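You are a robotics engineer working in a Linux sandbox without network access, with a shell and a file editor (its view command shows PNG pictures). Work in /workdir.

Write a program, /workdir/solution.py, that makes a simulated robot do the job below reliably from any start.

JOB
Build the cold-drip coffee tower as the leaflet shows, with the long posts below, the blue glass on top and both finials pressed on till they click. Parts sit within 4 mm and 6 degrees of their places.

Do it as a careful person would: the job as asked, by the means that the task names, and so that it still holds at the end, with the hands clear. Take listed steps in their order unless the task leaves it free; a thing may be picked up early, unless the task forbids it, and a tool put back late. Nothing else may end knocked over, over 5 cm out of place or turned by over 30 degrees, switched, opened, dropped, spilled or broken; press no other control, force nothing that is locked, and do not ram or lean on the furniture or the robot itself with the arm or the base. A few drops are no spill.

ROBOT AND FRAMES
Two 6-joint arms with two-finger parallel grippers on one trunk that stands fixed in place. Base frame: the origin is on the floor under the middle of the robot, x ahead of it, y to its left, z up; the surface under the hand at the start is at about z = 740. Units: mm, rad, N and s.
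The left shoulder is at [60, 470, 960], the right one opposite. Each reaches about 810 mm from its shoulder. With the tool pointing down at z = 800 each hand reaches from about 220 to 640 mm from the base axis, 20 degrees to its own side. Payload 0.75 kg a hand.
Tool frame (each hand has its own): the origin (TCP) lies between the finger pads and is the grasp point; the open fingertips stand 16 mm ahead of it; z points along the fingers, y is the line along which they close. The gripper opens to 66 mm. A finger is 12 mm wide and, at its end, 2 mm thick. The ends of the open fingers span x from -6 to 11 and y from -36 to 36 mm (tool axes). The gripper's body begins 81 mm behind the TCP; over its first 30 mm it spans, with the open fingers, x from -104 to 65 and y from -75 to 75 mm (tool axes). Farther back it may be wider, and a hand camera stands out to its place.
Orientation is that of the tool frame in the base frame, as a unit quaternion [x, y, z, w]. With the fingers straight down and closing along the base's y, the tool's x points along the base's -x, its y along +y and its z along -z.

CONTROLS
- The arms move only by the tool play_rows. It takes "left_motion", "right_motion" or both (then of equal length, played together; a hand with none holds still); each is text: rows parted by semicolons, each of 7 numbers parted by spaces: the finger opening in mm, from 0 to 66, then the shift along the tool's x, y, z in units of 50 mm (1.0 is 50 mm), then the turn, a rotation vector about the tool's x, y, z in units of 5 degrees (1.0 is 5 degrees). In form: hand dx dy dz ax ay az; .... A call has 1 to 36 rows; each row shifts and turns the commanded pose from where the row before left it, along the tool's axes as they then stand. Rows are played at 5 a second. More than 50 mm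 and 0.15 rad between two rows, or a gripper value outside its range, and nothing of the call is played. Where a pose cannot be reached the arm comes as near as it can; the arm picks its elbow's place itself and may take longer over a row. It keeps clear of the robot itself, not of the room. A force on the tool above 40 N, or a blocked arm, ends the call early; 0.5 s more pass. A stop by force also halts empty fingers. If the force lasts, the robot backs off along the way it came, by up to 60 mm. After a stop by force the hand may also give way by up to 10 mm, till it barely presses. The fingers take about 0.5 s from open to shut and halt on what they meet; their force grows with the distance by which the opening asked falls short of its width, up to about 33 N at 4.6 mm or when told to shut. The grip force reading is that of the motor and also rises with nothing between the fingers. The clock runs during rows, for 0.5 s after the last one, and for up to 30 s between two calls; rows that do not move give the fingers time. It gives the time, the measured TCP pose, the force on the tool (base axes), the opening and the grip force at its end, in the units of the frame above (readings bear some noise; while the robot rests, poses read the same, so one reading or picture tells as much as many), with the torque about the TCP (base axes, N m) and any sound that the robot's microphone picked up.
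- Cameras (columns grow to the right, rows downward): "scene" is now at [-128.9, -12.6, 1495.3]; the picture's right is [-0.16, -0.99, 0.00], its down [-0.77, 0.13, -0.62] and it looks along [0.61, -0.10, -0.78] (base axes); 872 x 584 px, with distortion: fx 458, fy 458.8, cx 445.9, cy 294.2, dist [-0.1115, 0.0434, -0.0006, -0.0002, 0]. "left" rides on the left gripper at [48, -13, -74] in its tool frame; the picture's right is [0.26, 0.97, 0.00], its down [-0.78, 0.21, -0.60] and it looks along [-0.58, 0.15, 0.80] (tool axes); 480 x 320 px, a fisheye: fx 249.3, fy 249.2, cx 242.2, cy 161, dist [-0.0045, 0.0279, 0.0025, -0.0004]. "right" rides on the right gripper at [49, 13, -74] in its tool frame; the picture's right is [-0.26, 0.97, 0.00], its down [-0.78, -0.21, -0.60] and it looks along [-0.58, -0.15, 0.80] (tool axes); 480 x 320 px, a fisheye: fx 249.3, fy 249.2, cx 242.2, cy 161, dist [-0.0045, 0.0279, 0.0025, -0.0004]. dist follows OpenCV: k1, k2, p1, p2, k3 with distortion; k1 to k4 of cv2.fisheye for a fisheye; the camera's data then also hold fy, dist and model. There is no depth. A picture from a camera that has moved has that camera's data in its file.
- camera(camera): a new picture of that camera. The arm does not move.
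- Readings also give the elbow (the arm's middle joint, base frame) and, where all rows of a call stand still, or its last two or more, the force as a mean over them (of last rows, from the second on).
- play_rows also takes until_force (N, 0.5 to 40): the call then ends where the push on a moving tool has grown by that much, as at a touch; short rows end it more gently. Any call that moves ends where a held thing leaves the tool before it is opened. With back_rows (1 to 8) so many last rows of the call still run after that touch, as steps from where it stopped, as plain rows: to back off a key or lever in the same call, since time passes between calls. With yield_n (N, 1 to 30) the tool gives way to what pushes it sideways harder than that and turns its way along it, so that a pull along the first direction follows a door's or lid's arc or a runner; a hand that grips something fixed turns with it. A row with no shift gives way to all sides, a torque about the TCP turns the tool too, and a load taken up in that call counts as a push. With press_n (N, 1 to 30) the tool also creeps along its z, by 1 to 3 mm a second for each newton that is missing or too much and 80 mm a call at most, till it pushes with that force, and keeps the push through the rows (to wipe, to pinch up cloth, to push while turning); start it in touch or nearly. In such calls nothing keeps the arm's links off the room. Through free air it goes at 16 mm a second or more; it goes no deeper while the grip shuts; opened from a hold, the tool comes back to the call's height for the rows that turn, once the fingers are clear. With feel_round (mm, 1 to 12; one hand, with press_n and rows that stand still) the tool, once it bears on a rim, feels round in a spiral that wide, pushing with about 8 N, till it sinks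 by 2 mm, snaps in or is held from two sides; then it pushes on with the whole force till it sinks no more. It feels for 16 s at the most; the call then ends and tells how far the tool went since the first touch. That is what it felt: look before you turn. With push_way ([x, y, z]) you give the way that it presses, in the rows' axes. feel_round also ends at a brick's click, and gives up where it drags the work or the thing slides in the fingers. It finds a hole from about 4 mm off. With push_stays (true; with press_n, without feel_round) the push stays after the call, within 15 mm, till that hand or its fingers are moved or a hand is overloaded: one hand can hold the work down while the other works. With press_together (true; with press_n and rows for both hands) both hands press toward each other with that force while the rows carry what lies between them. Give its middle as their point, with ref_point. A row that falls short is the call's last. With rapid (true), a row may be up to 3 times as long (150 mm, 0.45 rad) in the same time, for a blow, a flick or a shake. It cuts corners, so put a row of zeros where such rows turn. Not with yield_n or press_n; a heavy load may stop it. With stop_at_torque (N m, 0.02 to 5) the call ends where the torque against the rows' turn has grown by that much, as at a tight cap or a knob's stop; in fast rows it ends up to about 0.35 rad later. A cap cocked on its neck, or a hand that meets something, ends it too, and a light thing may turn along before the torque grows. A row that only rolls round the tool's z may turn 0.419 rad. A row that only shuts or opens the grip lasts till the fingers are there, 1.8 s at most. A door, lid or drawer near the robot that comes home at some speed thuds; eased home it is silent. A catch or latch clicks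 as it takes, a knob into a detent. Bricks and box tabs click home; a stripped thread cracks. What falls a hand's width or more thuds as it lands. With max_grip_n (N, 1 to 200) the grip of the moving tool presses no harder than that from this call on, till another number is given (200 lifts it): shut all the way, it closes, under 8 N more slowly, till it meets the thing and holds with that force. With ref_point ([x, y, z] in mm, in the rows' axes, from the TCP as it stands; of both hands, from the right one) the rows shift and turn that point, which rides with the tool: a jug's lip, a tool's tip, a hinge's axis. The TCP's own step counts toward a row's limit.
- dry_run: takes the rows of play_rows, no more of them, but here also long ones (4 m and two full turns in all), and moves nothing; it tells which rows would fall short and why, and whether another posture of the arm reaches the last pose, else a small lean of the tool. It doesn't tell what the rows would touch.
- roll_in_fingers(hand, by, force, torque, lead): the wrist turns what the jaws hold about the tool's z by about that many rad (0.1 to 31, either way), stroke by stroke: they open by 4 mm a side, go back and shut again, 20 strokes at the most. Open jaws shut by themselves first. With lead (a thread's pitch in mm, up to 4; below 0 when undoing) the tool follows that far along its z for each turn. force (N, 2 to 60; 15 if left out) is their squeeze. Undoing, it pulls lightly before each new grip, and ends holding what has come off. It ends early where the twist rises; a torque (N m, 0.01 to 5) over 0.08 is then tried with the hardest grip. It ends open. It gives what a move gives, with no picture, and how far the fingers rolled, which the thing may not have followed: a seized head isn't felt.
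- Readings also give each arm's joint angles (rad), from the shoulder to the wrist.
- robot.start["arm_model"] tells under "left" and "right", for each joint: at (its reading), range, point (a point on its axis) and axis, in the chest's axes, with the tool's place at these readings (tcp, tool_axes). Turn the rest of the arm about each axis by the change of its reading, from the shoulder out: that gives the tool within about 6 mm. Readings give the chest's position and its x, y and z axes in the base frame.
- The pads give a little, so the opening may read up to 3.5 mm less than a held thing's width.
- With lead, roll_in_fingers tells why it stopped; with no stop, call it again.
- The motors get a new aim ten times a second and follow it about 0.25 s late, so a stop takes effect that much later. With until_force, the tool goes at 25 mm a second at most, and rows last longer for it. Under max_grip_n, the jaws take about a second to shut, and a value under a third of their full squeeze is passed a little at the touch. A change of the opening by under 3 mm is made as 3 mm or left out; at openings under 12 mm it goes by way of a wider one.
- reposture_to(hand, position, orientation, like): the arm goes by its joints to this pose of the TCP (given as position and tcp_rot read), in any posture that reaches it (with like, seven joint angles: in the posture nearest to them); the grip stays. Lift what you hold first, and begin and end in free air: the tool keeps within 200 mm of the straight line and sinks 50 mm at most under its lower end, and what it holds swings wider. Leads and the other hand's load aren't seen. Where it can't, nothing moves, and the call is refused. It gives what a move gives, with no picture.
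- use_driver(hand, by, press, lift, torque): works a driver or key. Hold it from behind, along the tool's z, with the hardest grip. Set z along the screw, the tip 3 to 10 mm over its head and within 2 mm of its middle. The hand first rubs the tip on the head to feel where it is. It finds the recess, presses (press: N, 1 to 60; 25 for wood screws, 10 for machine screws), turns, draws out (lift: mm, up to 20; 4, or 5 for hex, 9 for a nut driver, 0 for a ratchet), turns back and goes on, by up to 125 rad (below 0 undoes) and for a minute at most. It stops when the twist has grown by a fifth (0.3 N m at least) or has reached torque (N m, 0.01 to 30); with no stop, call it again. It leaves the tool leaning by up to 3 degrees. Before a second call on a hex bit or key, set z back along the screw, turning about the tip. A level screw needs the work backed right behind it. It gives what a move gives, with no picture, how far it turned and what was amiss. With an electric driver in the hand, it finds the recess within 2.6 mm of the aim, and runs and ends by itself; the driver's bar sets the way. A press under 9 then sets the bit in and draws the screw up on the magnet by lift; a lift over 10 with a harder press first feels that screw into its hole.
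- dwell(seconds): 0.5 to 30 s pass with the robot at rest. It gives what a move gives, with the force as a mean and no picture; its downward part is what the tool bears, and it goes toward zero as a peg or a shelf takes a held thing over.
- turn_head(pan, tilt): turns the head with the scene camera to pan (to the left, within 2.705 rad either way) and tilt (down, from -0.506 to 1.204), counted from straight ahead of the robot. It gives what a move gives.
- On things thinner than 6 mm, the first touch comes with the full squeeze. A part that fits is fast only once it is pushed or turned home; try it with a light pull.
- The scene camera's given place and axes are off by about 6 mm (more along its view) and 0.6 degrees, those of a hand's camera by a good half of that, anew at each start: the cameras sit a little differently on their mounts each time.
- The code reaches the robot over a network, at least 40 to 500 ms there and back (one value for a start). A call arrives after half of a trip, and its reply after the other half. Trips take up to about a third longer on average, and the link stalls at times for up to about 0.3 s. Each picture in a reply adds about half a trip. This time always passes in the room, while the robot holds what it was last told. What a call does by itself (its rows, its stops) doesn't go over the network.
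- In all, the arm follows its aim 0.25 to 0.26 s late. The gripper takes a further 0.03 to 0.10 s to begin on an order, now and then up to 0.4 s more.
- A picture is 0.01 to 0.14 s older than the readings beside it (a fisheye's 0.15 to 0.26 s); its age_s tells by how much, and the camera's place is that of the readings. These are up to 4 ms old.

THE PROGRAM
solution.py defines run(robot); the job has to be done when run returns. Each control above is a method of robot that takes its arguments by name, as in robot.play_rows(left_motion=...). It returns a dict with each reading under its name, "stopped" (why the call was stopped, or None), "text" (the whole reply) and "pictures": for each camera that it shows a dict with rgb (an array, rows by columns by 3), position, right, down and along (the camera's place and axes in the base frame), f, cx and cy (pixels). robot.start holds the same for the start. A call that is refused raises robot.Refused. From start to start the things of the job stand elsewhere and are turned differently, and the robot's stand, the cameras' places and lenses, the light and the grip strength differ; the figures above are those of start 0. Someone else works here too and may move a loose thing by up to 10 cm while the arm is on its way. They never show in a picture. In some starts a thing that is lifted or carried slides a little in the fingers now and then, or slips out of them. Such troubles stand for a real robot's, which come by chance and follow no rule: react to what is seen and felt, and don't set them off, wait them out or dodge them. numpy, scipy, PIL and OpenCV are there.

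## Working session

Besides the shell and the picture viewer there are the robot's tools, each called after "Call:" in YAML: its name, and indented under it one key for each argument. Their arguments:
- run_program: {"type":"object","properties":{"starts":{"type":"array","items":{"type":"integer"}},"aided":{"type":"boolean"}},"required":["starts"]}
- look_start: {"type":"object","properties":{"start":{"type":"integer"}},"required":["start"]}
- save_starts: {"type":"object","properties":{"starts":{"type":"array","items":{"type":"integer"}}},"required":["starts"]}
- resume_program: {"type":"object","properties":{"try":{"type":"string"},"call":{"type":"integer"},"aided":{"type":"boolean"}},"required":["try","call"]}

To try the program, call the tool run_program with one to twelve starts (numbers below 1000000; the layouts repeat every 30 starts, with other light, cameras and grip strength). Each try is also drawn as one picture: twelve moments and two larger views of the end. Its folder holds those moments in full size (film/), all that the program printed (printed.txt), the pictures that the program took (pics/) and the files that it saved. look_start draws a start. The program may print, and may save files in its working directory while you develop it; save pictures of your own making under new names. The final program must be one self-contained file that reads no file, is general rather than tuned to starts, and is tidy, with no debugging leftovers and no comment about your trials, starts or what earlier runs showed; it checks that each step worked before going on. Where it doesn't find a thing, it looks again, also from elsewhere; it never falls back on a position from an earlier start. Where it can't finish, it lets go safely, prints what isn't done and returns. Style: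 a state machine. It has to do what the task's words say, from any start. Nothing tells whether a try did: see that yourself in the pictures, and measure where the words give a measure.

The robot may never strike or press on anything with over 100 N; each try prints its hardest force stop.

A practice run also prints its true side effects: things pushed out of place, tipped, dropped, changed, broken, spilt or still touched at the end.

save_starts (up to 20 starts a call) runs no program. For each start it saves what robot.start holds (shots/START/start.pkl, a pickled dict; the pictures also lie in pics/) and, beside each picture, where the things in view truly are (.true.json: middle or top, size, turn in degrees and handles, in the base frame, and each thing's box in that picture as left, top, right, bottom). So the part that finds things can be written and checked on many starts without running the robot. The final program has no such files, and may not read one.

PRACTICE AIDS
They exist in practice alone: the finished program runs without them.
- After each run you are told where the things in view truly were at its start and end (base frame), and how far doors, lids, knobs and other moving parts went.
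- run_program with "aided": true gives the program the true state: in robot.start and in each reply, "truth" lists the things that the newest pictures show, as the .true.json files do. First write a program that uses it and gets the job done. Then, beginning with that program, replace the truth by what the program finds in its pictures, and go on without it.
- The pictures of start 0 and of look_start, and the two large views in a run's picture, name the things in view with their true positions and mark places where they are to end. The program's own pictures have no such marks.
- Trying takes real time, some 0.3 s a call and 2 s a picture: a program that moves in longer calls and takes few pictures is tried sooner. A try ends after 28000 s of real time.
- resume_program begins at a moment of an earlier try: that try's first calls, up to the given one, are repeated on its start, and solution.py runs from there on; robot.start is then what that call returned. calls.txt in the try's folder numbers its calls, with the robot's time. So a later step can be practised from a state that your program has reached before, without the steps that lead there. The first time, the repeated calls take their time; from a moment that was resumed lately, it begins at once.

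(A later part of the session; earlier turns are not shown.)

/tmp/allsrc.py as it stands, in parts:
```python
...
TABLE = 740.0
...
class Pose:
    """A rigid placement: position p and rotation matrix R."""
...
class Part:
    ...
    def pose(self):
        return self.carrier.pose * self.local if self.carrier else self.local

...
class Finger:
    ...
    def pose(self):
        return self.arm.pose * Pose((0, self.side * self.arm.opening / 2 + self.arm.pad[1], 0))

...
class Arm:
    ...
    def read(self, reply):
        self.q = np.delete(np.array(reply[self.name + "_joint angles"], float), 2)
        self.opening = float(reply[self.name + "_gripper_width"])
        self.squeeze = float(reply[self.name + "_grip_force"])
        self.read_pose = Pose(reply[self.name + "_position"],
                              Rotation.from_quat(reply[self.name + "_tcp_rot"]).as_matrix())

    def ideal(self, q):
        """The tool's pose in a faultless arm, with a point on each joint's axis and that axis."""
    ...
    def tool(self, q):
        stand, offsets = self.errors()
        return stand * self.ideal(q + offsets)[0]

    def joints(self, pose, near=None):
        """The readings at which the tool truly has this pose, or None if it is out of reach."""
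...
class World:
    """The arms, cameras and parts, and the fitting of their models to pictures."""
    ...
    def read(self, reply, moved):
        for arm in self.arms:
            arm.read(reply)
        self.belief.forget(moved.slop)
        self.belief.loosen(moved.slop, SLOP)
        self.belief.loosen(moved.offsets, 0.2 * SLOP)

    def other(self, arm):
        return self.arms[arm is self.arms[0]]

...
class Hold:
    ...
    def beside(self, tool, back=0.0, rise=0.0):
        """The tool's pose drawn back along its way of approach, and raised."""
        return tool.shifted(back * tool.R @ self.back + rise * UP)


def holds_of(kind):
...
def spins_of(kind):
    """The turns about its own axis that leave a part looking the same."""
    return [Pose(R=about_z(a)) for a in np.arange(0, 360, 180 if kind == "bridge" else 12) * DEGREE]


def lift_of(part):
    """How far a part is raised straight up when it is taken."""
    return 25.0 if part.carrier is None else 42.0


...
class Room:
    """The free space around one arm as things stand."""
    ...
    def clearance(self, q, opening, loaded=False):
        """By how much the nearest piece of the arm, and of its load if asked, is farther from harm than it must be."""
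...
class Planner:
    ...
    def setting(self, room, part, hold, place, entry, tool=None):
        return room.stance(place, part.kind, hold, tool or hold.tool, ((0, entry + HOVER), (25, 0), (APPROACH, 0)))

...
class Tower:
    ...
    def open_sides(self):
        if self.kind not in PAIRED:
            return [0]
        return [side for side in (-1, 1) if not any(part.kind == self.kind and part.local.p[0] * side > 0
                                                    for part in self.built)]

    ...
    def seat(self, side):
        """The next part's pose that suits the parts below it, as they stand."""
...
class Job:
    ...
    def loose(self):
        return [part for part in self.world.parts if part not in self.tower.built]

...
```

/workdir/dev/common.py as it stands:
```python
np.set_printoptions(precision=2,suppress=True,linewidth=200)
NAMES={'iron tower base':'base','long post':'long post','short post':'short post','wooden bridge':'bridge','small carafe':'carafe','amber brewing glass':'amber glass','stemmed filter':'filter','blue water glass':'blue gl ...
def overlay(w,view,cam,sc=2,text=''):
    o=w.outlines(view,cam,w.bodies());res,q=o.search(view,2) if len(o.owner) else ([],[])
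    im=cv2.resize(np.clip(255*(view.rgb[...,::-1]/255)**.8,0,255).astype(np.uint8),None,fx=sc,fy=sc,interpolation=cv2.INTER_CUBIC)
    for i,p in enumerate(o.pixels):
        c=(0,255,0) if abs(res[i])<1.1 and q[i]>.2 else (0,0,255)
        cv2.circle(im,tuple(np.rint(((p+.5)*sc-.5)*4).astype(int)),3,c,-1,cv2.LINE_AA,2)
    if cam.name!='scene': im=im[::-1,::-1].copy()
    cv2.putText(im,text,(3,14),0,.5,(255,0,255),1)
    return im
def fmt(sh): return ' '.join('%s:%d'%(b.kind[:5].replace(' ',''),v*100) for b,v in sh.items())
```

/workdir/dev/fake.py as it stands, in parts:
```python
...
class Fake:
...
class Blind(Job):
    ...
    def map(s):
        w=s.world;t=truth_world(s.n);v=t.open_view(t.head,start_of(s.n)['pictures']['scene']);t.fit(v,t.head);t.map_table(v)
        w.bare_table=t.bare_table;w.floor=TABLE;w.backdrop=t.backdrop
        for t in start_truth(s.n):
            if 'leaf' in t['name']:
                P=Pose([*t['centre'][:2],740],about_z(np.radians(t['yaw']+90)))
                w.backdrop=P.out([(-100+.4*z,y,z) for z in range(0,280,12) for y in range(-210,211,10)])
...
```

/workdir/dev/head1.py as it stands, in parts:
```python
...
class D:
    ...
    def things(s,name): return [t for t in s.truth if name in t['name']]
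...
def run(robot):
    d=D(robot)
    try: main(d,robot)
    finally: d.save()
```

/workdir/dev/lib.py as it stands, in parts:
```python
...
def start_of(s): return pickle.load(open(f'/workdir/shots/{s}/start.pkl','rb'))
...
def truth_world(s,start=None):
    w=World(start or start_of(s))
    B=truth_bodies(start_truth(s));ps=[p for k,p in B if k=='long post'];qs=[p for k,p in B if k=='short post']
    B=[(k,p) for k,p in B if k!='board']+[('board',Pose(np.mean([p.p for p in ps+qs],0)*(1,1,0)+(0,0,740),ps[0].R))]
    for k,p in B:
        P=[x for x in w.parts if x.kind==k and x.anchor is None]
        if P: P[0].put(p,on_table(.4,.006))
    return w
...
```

```bash
cd /workdir/dev; export OMP_NUM_THREADS=1 OPENBLAS_NUM_THREADS=1; timeout 570 python3 fake.py $(seq 4 29)
```

```text
4 t17 sim397 pics161 car:R20 lon:R50 (obs False 823) (obs False 823) lon:L30 bri:R0 (obs True 393) amb:R20 fil:R30 sho:R40 (obs True 305) sho:R40 (obs True 307) bri:L15~ bri:R15 (obs True 393) fin:R20 trouble: no free way for the right arm
5 t12 sim317 pics152 car:R10 lon:L30 lon:L30 bri:R30 (obs True 312) amb:R10 fil:R10 sho:L30 sho:L40 bri:L15r fin:R40 trouble: no free way for the right arm
6 t8 sim194 pics78 car:R10 lon:L30~ lon:R30 (obs True 307) lon:L40 bri:R15 trouble: no way to bring the amber glass to its seat
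7 t17 sim458 pics221 car:R30 (obs True 307) lon:L50 lon:L30 bri:R30 amb:R30 fil:R40 sho:L60 sho:L40 bri:L0~ bri:R30 fin:R50 fin:R20 blu:R50 lid:R50 
8 t18 sim486 pics221 car:R10 lon:L40 lon:L20 (obs True 314) bri:L30 amb:R30 fil:R10 sho:L50 sho:L30 bri:L30~r bri:R0 (obs True 312) fin:R30 fin:R20 blu:R20 lid:R20 
9 t21 sim531 pics233 car:R20 lon:L40~ lon:R30 (obs True 310) lon:L50 bri:R15 amb:R20 fil:R30 sho:L40~ sho:R40 sho:L60 bri:L15~ bri:R30 fin:R50 fin:R20 blu:R50 lid:R40 
10 t19 sim591 pics239 car:R20 lon:L30~ lon:R20 lon:L30~ lon:R20 (obs True 303) bri:R15r amb:R10 fil:R40 (obs False 853) sho:R50 (obs False 914) (obs True 302) sho:L30~ sho:R20 bri:L15~ bri:R15r (obs True 304) (obs True 304) fin:R20 fin:R20 (obs True 302) blu:R20 (obs True 308) lid:R50 (obs True 304) 
11 t18 sim405 pics186 car:R40 (obs True 307) lon:L20~ lon:R50 (obs False 821) lon:L50 bri:R30r (obs True 304) amb:R50 fil:R50 sho:L30~ sho:R60 sho:L50 bri:L15~ bri:R45 fin:R50 trouble: no way to bring the finial to its seat
12 t10 sim215 pics104 car:R10 lon:L60 lon:L50 bri:R30 amb:R20 fil:R30 trouble: no way to bring the short post to its seat
13 t23 sim556 pics227 car:R20 lon:R50 (obs False 814) (obs False 814) lon:L30~ lon:R20 (obs False 931) (obs True 310) bri:R30 (obs True 384) amb:R10 (obs True 308) fil:R10 sho:R30 (obs True 307) sho:R30 (obs False 396) (obs True 305) bri:L0~r bri:R15 (obs True 299) (obs True 304) fin:R40 fin:R20 (obs False 878) (obs True 302) blu:R20 lid:R10 (obs True 304) 
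14 t18 sim465 pics215 car:R40 lon:L20 lon:L20 bri:L0 amb:L20 fil:L30 (obs True 340) sho:L20 sho:L20 bri:L15r fin:L30 fin:R50 blu:L30 lid:L30 
15 t8 sim226 pics104 car:R20 lon:R50 lon:L40 bri:R15 amb:R20 fil:R20 trouble: no way to bring the short post to its seat
16 t15 sim443 pics215 car:R20 lon:L30 lon:L30 bri:R30 amb:R30 fil:R40 sho:L30 sho:L30 bri:L45r fin:R20 fin:R50 blu:R50 lid:R50 
17 t16 sim438 pics215 car:R40 lon:L20 lon:L20 bri:L15r amb:R50 fil:R50 sho:L30 sho:L20 bri:L30r fin:L30 fin:R30 blu:R60 lid:L40 
18 t15 sim474 pics215 car:R30 lon:L30 lon:L20 bri:L15 amb:L30 fil:R40 sho:L40 sho:L20 bri:L30r fin:R30 fin:L20 blu:R60 lid:L30 
19 t10 sim429 pics215 car:R30 lon:L40 lon:L20 bri:L30 amb:L30 fil:R40 sho:L50 sho:L20 bri:L30 fin:L50 fin:L30 blu:R50 lid:R50 
20 t12 sim283 pics136 car:R10 lon:L60 lon:L30 bri:R15 (obs True 304) amb:R30 fil:R20 sho:R50 (obs True 305) sho:L40 bri:R30 trouble: no free way for the right arm
21 t15 sim424 pics215 car:R30 (obs True 307) lon:L60 lon:L30 bri:R30 amb:R50 fil:R50 sho:L60 sho:L40 bri:L45r fin:R50 fin:L40 blu:R50 lid:L60 
22 t18 sim479 pics209 car:R10 lon:L50 lon:L30 bri:R15 (obs True 299) amb:R10 fil:R10 sho:R40 sho:L60 bri:R30r (obs True 304) (obs True 304) fin:R30 fin:L30~ fin:R20 blu:R20 lid:R10 trouble: no free way for the right arm
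23 t15 sim456 pics221 car:R20 lon:L50 lon:L30 bri:R0 (obs True 312) amb:R30 fil:R20 sho:L50 sho:L40 bri:L0~ bri:R15 (obs True 308) fin:R40 fin:L40 blu:R20 lid:R30 
24 t15 sim351 pics171 car:R40 lon:L40 lon:L20 bri:L30 amb:R40 fil:L40 sho:L50 sho:L20 bri:L30 fin:L50 fin:R40 trouble: no free way for the right arm
25 t18 sim373 pics171 car:R10 lon:L50 lon:L30 (obs True 314) bri:R30r (obs True 397) amb:R10 fil:R10 sho:L60 sho:L30 (obs True 307) bri:R45 fin:R20 fin:R50 trouble: no free way for the right arm
26 t17 sim545 pics221 car:R10 (obs True 304) lon:R40 (obs False 858) (obs True 310) lon:L30~ lon:R20 (obs False 984) (obs False 984) bri:R15 (obs True 389) amb:R10 (obs True 308) fil:R20 (obs True 322) (obs True 322) sho:R30 (obs False 950) (obs True 302) sho:R40 (obs True 302) bri:R30r (obs True 384) (obs True 299) fin:R20 (obs False 935) (obs False 935) fin:R10 (obs True 305) blu:R20 (obs True 308) lid:R20 (obs True 302) (obs True 302) 
27 t13 sim499 pics221 car:R30~ car:L20 lon:L30 lon:L30 bri:L15 (obs True 308) amb:R60 fil:L30 sho:L40 sho:L30 bri:L15 (obs True 308) fin:L40 fin:L20 blu:R70 lid:L30 
28 t15 sim290 pics139 car:R20 lon:L30 lon:L20 bri:L30 amb:R20 fil:L30 sho:L50 sho:L20 bri:L30 trouble: no free way for the left arm
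29 t14 sim462 pics215 car:R0 lon:L60 lon:L30 bri:R30 amb:R20 fil:R20 sho:R40 (obs False 751) sho:L30 bri:L45 fin:R20 fin:R40 blu:R10 lid:R10 
```

```bash
cd /workdir/dev; cat > diag.py <<'E'
from fake import *
def why(room,q,op,loaded=False):
    balls=room.arm.balls(q,op);links,hand=9,9+len(HAND_BALLS);c,r=balls[:,:3],balls[:,3];x,y,z=c.T
    G={'thing':np.r_[room.things.query(c[:hand])[0]-8,room.untouched.query(c[hand:])[0]-2]}
    G['ground']=np.r_[[999]*3,(z-room.floor-6*(np.arange(len(z))<hand))[3:]]
    G['deck']=np.hypot(np.maximum(x-DECK_FRONT,0),np.maximum(z-DECK_TOP,0))-10
    G['col']=np.r_[[999]*links,(np.hypot(np.hypot(x-60,np.abs(y)-470),np.maximum(z-950,0))-85)[links:]]
    G['self']=np.r_[[999]*links,(np.linalg.norm(c[links:,None]-balls[:3,:3],axis=2)-balls[:3,3]).min(1)-15]
    if len(room.other): G['other']=(np.linalg.norm(c[:,None]-room.other[:,:3],axis=2)-room.other[:,3]).min(1)-15
    k=min(G,key=lambda k:(G[k]-r).min());return '%s#%d:%.0f'%(k,(G[k]-r).argmin(),(G[k]-r).min())+(' L%.0f'%room.clearance(q,op,True) if loaded else '')
class D(Blind):
    def go(s,arm,goal,opening):
        r=super().go(arm,goal,opening)
        if not r:
            room=Room(s.world,arm,[s.part]*(arm is s.arm));op=arm.opening if arm.held else max(opening,arm.opening)
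            print('  go fails',arm.name,s.part and s.part.kind,bool(arm.held),arm.q,arm.pose.p,why(room,arm.q,op,1),'->',goal,arm.tool(goal).p,why(room,goal,op,1))
        return r
    def choose(s):
        try: return super().choose()
        except Trouble:
            for p in s.loose():
                if p.kind!=s.tower.kind: continue
                for arm in s.world.arms:
                    room=s.planner.room(arm,p);o=[]
                    for h in holds_of(p.kind):
                        best=None
                        for sp in spins_of(p.kind):
                            Q=[arm.joints(h.beside(p.pose*sp*h.tool,*of)) for of in((0,0),(55,0),(0,lift_of(p)))]
                            if any(q is None for q in Q):continue
                            g=min((room.clearance(q,h.opening),why(room,q,h.opening)+' q3 %.1f q4 %.2f'%(q[3],q[4])) for q in Q)
                            if not best or g[0]>best[0]:best=g
                        if best:o.append('%d %s'%(round(np.degrees(np.arccos(-h.tool.R[2,2]))),best[1]))
                    print('  ',p.kind,p.pose.p,arm.name,o, 'set',[[bool(s.planner.setting(room,p,h,s.tower.seat(sd),15))*1 for h in holds_of(p.kind)] for sd in s.tower.open_sides()])
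            raise
for n in map(int,sys.argv[1:]):
    print(n);j=D(Fake(start_of(n)),n);j.run()
E
export OMP_NUM_THREADS=1 OPENBLAS_NUM_THREADS=1; (python3 diag.py 2 4 5 20 22 28 > /tmp/d1 &  python3 diag.py 3 6 11 12 15 24 25 > /tmp/d2; wait); cat /tmp/d1 /tmp/d2 | cut -c1-420
```

```text
2
  go fails right long post False [ 0.74  0.13  2.   -0.    0.67  0.01] [ 371.58 -187.37  905.67] thing#34:14 L14 -> [ 1.03  0.44  1.66  0.01  0.52 -0.02] [335.84  -4.54 882.08] deck#0:67 L67
trouble: no free way for the right arm
4
  go fails right filter True [ 1.21  0.81  1.16 -0.08  0.65  0.14] [292.66 120.24 833.41] other#11:44 L22 -> [ 0.71  0.13  1.65 -0.03  0.84  0.07] [ 435.35 -151.51 1013.15] other#12:49 L19
  go fails right finial True [ 0.95  0.44  1.99 -0.49  0.8   2.03] [ 331.16 -208.25  789.47] thing#20:17 L17 -> [ 0.78  0.41  1.15  0.03  1.23 -0.1 ] [ 440.93  -82.95 1025.8 ] thing#34:29 L18
  go fails right finial True [ 0.95  0.44  1.99 -0.49  0.8   2.03] [ 331.16 -208.25  789.47] thing#20:17 L17 -> [ 0.78  0.41  1.15  0.03  1.23 -0.1 ] [ 440.93  -82.95 1025.8 ] thing#34:29 L18
trouble: no free way for the right arm
5
  go fails right bridge True [ 1.14  1.06  0.85  0.42  0.85 -0.87] [276.43 149.47 783.96] ground#34:28 L22 -> [ 1.03  0.29  1.7  -0.29  0.68  0.54] [354.94 -52.3  936.45] thing#34:30 L17
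  go fails right finial False [ 1.38 -0.    1.88 -0.92  0.92  1.43] [ 265.8   -71.39 1040.82] other#12:51 L51 -> [ 0.68  0.84  1.28  0.4   0.36 -0.54] [545.53 -44.98 806.34] thing#25:10 L10
  go fails right finial False [ 1.38 -0.    1.88 -0.92  0.92  1.43] [ 265.8   -71.39 1040.82] deck#0:67 L67 -> [ 0.68  0.84  1.28  0.4   0.36 -0.54] [545.53 -44.98 806.34] thing#25:10 L10
trouble: no free way for the right arm
20
  go fails right bridge False [ 0.79  0.39  2.26  0.02 -0.38 -0.01] [ 385.5  -140.79  823.06] other#12:43 L43 -> [ 1.07  0.47  1.81  0.24  0.66 -0.78] [254.62 -52.03 812.07] deck#37:17 L17
  go fails right bridge False [ 0.81 -0.08  2.12 -0.03  0.41  0.05] [ 360.45 -160.72  976.03] deck#0:67 L67 -> [ 0.89  0.98  0.92  0.48  0.92 -1.05] [402.9   68.43 806.58] thing#11:2 L2
trouble: no free way for the right arm
22
  go fails right bridge True [ 1.06  0.99  0.99 -0.1   0.65  0.18] [392.51  97.8  783.96] thing#7:27 L22 -> [ 1.    0.47  1.12 -0.52  1.61  1.68] [ 401.04 -120.41 1020.25] thing#34:49 L17
  go fails right finial True [ 1.11  0.69  1.51 -0.16  0.61  0.39] [320.19  10.22 789.42] thing#8:26 L22 -> [ 0.7   0.29  1.34 -0.02  1.16  0.06] [ 451.24 -142.63 1025.79] thing#34:29 L18
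  go fails right lid True [ 0.77  0.21  2.34 -0.13  0.44  0.42] [ 299.26 -254.42  797.2 ] thing#12:15 L15 -> [ 0.78  0.24  1.2   0.01  1.53 -0.07] [ 383.93 -142.93 1081.91] thing#34:39 L17
  go fails right lid True [ 0.77  0.21  2.34 -0.13  0.44  0.42] [ 299.26 -254.42  797.2 ] thing#12:15 L15 -> [ 0.78  0.24  1.2   0.01  1.53 -0.07] [ 383.93 -142.93 1081.91] thing#34:39 L17
trouble: no free way for the right arm
28
  go fails left filter True [ 1.22  0.63  1.5  -0.07  0.49  0.12] [265.66 -71.26 833.45] other#12:25 L22 -> [ 0.86  0.56  1.    0.04  1.06 -0.09] [ 449.52    1.66 1013.16] other#12:48 L19
  go fails left bridge True [ 0.6   0.57  1.84  0.41  1.14 -2.58] [301.71 215.54 783.91] ground#26:28 L-13 -> [ 0.68  0.53  1.02  0.42  1.26 -0.95] [ 450.02   51.83 1020.24] thing#26:30 L16
  go fails left bridge True [ 0.6   0.57  1.84  0.41  1.14 -2.58] [301.71 215.54 783.91] ground#26:28 L-13 -> [ 0.68  0.53  1.02  0.42  1.26 -0.95] [ 450.02   51.83 1020.24] thing#26:30 L17
trouble: no free way for the left arm
3
  go fails right bridge True [ 1.19  1.03  1.02 -0.58  0.39  0.76] [357.01 153.25 783.55] ground#34:28 L22 -> [ 0.5   0.26  1.56  0.77  0.94 -1.26] [ 455.8  -127.82 1019.82] thing#26:31 L17
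  go fails right finial False [ 0.42  0.19  1.68  0.81  0.95 -1.38] [ 449.72 -166.22 1012.52] thing#26:27 L27 -> [ 1.08  0.63  1.59 -0.07  0.4   0.11] [329.41  24.71 812.08] other#11:29 L29
   finial [ 632. -114.  740.] left [] set [[0, 0, 0, 0, 0, 0, 1, 1, 0]]
   finial [ 632. -114.  740.] right ['30 thing#14:-16 q3 0.3 q4 0.76', '40 thing#33:-19 q3 0.6 q4 0.49', '50 thing#21:-23 q3 1.2 q4 0.13', '60 thing#16:-25 q3 0.4 q4 -0.27', '70 thing#16:-24 q3 0.2 q4 -0.53', '80 ground#14:-38 q3 -0.7 q4 -0.81'] set [[1, 1, 1, 1, 1, 1, 1, 1, 1]]
trouble: no way to bring the finial to its seat
6
  go fails right bridge True [ 1.03  0.9   1.1   0.18  0.93 -0.66] [336.72  49.9  783.97] other#11:27 L22 -> [ 0.49  0.67  0.99  0.25  1.39 -1.23] [ 522.99 -166.78  936.44] thing#26:29 L-0
   amber glass [ 650. -160.  740.] left [] set [[0, 0, 0, 0, 0, 0, 1, 1, 1]]
   amber glass [ 650. -160.  740.] right ['30 thing#25:1 q3 0.4 q4 1.03', '40 thing#25:-5 q3 0.7 q4 0.82', '50 thing#21:-11 q3 1.1 q4 0.70', '60 thing#14:-19 q3 1.2 q4 0.96', '70 thing#9:-21 q3 -0.1 q4 -0.47', '80 thing#41:-18 q3 -0.0 q4 -0.92'] set [[0, 1, 1, 1, 1, 1, 1, 1, 1]]
trouble: no way to bring the amber glass to its seat
11
   finial [ 259. -302.  740.] left [] set [[0, 0, 0, 0, 0, 0, 0, 0, 0]]
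   finial [ 259. -302.  740.] right ['0 ground#26:8 q3 0.0 q4 0.43', '10 ground#26:8 q3 0.5 q4 0.36', '20 ground#26:8 q3 0.6 q4 0.63', '30 ground#26:8 q3 1.0 q4 0.62', '40 ground#26:9 q3 0.5 q4 1.09', '50 ground#26:9 q3 1.2 q4 0.93', '60 ground#14:-2 q3 -0.3 q4 1.57', '70 ground#14:-21 q3 0.4 q4 1.72', '80 ground#14:-38 q3 -0.6 q4 1.74'] set [[0, 0, 0, 0, 0, 0, 1, 1, 0]]
trouble: no way to bring the finial to its seat
12
   short post [672.06  25.   749.7 ] left [] set [[0, 0, 0, 0, 0, 0, 0, 1, 0], [0, 0, 0, 0, 1, 1, 1, 1, 1]]
   short post [672.06  25.   749.7 ] right [] set [[0, 0, 0, 1, 1, 1, 1, 1, 1], [0, 1, 1, 1, 1, 1, 1, 1, 1]]
   short post [671.19 -24.99 749.7 ] left [] set [[0, 0, 0, 0, 0, 0, 0, 1, 0], [0, 0, 0, 0, 1, 1, 1, 1, 1]]
   short post [671.19 -24.99 749.7 ] right [] set [[0, 0, 0, 1, 1, 1, 1, 1, 1], [0, 1, 1, 1, 1, 1, 1, 1, 1]]
trouble: no way to bring the short post to its seat
15
  go fails left long post False [ 0.78  0.62  1.55  0.67  0.4  -0.93] [443.32  18.92 850.64] other#40:45 L45 -> [ 1.19  1.04  0.9  -0.92  0.71  1.31] [ 410.63 -123.1   825.72] other#12:23 L23
  go fails right bridge False [ 0.81  0.4   2.15  0.05 -0.28 -0.03] [ 400.65 -116.2   835.93] thing#34:21 L21 -> [ 1.13  0.68  1.41  0.03  0.79 -0.09] [288.29  26.84 812.07] other#16:10 L10
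  go fails right bridge True [ 1.14  0.78  1.34  0.03  0.77 -0.09] [293.4   40.16 783.9 ] ground#26:27 L22 -> [ 0.57  0.6   1.12  0.22  1.28 -1.02] [ 495.29 -141.06  936.47] thing#34:29 L17
   short post [625.57 -42.15 749.7 ] left [] set [[0, 0, 0, 1, 1, 1, 1, 1, 1], [0, 0, 0, 0, 0, 0, 0, 0, 0]]
   short post [625.57 -42.15 749.7 ] right ['40 thing#24:-19 q3 0.3 q4 0.56', '50 thing#25:-23 q3 0.9 q4 0.29', '60 thing#25:-14 q3 1.2 q4 0.75', '70 thing#20:-26 q3 -1.1 q4 -0.65', '80 thing#25:-25 q3 -0.9 q4 -0.72'] set [[0, 0, 1, 1, 1, 1, 1, 1, 1], [1, 1, 1, 1, 1, 1, 1, 1, 1]]
   short post [621.21 -91.96 749.7 ] left [] set [[0, 0, 0, 1, 1, 1, 1, 1, 1], [0, 0, 0, 0, 0, 0, 0, 0, 0]]
   short post [621.21 -91.96 749.7 ] right ['30 thing#25:-15 q3 0.3 q4 0.95', '40 thing#20:-1 q3 0.7 q4 0.89', '50 thing#25:2 q3 1.0 q4 0.79', '60 thing#22:-4 q3 1.3 q4 0.76', '70 thing#21:-17 q3 -1.5 q4 -0.84', '80 thing#21:-17 q3 -1.0 q4 -0.82'] set [[0, 0, 1, 1, 1, 1, 1, 1, 1], [1, 1, 1, 1, 1, 1, 1, 1, 1]]
trouble: no way to bring the short post to its seat
24
  go fails right finial True [ 0.73  0.87  1.28  0.85  0.96 -1.78] [393.81  -8.77 789.23] thing#16:10 L10 -> [ 0.9   0.54  1.06 -0.06  0.85  0.09] [ 458.7    21.56 1025.51] thing#26:30 L18
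  go fails right finial True [ 0.73  0.87  1.28  0.85  0.96 -1.78] [393.81  -8.77 789.23] thing#16:10 L10 -> [ 0.9   0.54  1.06 -0.06  0.85  0.09] [ 458.7    21.56 1025.51] thing#26:30 L18
trouble: no free way for the right arm
25
  go fails right bridge True [ 1.01  1.11  0.86  0.7   0.57 -0.99] [372.28 154.65 783.54] ground#34:28 L22 -> [ 0.54  0.06  1.83  0.74  0.75 -1.14] [ 414.81 -147.89 1019.83] thing#34:31 L17
  go fails right finial False [ 0.47 -0.02  1.95  0.81  0.77 -1.26] [ 402.78 -184.88 1012.56] thing#34:28 L28 -> [ 1.08  0.58  1.62 -0.03  0.6   0.08] [308.46  -7.87 816.18] other#8:19 L19
  go fails right finial True [ 0.5   1.01  1.1   1.09  0.76 -1.66] [556.61 -55.94 788.81] thing#20:-0 L-0 -> [ 0.87 -0.06  2.01 -0.76  0.5   1.  ] [ 407.26 -163.88 1025.08] thing#34:30 L17
  go fails right finial True [ 0.5   1.01  1.1   1.09  0.76 -1.66] [556.61 -55.94 788.81] thing#20:-0 L-0 -> [ 0.87 -0.06  2.01 -0.76  0.5   1.  ] [ 407.26 -163.88 1025.08] thing#34:30 L17
trouble: no free way for the right arm
```

```bash
cd /workdir/dev; python3 - <<'E'
from lib import *
st=start_of(0)
for j in st['arm_model']['left']['joints'] if 'joints' in st['arm_model']['left'] else [st['arm_model']['left']]: print(j)
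w=truth_world(0);w.floor=TABLE
r=Room(w,w.arms[0]);t=time.time()
for i in range(1000): r.clearance(w.arms[0].q,66)
print(time.time()-t,'ms');t=time.time()
for i in range(1000): w.arms[0].balls(w.arms[0].q,66)
print(time.time()-t,'ms');t=time.time();p=w.arms[0].pose
for i in range(1000): w.arms[0].joints(p)
print(time.time()-t,'ms')
# joint stiffness from force readings
for s in (0,3):
  L=pickle.load(open(f'../runs/010_start{s}/log.pkl','rb'));w=World(L['start'])
  for a in w.arms:
    X=[];Y=[]
    for l in L['log']:
        if l['kind']=='go' and l['h']==a.name:
            a.read(l['r']);qc=a.joints(Pose(*l['cmd']),a.q)
            if qc is None or abs(a.q[4])<.3: continue
            T,P,A=a.ideal(a.q);J=np.c_[np.cross(A,T.p-P)/1000,A]
            X.append(qc-a.q);Y.append(J@np.r_[l['r'][a.name+'_wrist_force'],l['r'][a.name+'_wrist_torque']])
    X=np.array(X);Y=np.array(Y)
    print(a.name,len(X),[ (round(np.polyfit(X[:,k],Y[:,k],1)[0],1),round(np.polyfit(X[:,k],Y[:,k],1)[1],2),round(np.corrcoef(X[:,k],Y[:,k])[0,1],2)) for k in range(6)])
E
```

```text
{'at': [1.08821, 0.5037, 0.0, 0.86027, 0.00035, 1.79525, 1.08298], 'range': [[-3.05433, 3.05433], [-1.81514, 1.22173], [0.0, 0.0], [0.03491, 3.10669], [-3.05433, 3.05433], [-1.8326, 2.19911], [-3.05433, 3.05433]], 'point': [[60.0, 470.0, -48.0], [60.0, 470.0, 0.0], [60.0, 470.0, 0.0], [151.4, 295.6, 234.0], [242.2, 122.2, 275.1], [287.6, 35.5, 295.6], [286.7, 37.1, 190.9]], 'axis': [[0.0, 0.0, -1.0], [0.8858, 0.464, 0.0], [0.0, 0.0, 0.0], [0.8858, 0.464, 0.0], [-0.4541, 0.8669, -0.2054], [0.8858, 0.464, -0.0003], [0.0084, -0.0154, 0.9998]], 'slides': [False, False, False, False, False, False, False], 'tcp': [286.0, 38.5, 95.9], 'tool_axes': [[-1.0, 0.0045, 0.0077], [0.0046, 0.9999, 0.0153], [-0.0076, 0.0154, -0.9999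]]}
0.3554966449737549 ms
0.14003491401672363 ms
0.09119653701782227 ms
left 81 [(np.float64(-1.6), np.float64(0.03), np.float64(-0.03)), (np.float64(-22.4), np.float64(0.13), np.float64(-0.35)), (np.float64(-67.6), np.float64(0.09), np.float64(-0.53)), (np.float64(1.3), np.float64(0.05), np.float64(0.1)), (np.float64(46.9), np.float64(0.19), np.float64(0.34)), (np.float64(0.6), np.float64(-0.01), np.float64(0.14))]
right 77 [(np.float64(0.1), np.float64(0.0), np.float64(0.0)), (np.float64(-43.6), np.float64(0.12), np.float64(-0.67)), (np.float64(-94.4), np.float64(-0.55), np.float64(-0.6)), (np.float64(-0.1), np.float64(0.0), np.float64(-0.01)), (np.float64(-7.3), np.float64(-0.01), np.float64(-0.07)), (np.float64(-0.2), np.float64(-0.0), np.float64(-0.09))]
left 76 [(np.float64(-8.5), np.float64(-0.01), np.float64(-0.12)), (np.float64(-20.7), np.float64(-0.05), np.float64(-0.28)), (np.float64(-75.0), np.float64(-1.13), np.float64(-0.74)), (np.float64(5.7), np.float64(-0.1), np.float64(0.27)), (np.float64(55.3), np.float64(-0.37), np.float64(0.44)), (np.float64(0.7), np.float64(0.01), np.float64(0.17))]
right 81 [(np.float64(-3.3), np.float64(0.03), np.float64(-0.08)), (np.float64(-29.3), np.float64(0.12), np.float64(-0.43)), (np.float64(-64.8), np.float64(-0.1), np.float64(-0.6)), (np.float64(3.8), np.float64(-0.01), np.float64(0.27)), (np.float64(7.9), np.float64(-0.1), np.float64(0.07)), (np.float64(0.3), np.float64(-0.0), np.float64(0.13))]
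```

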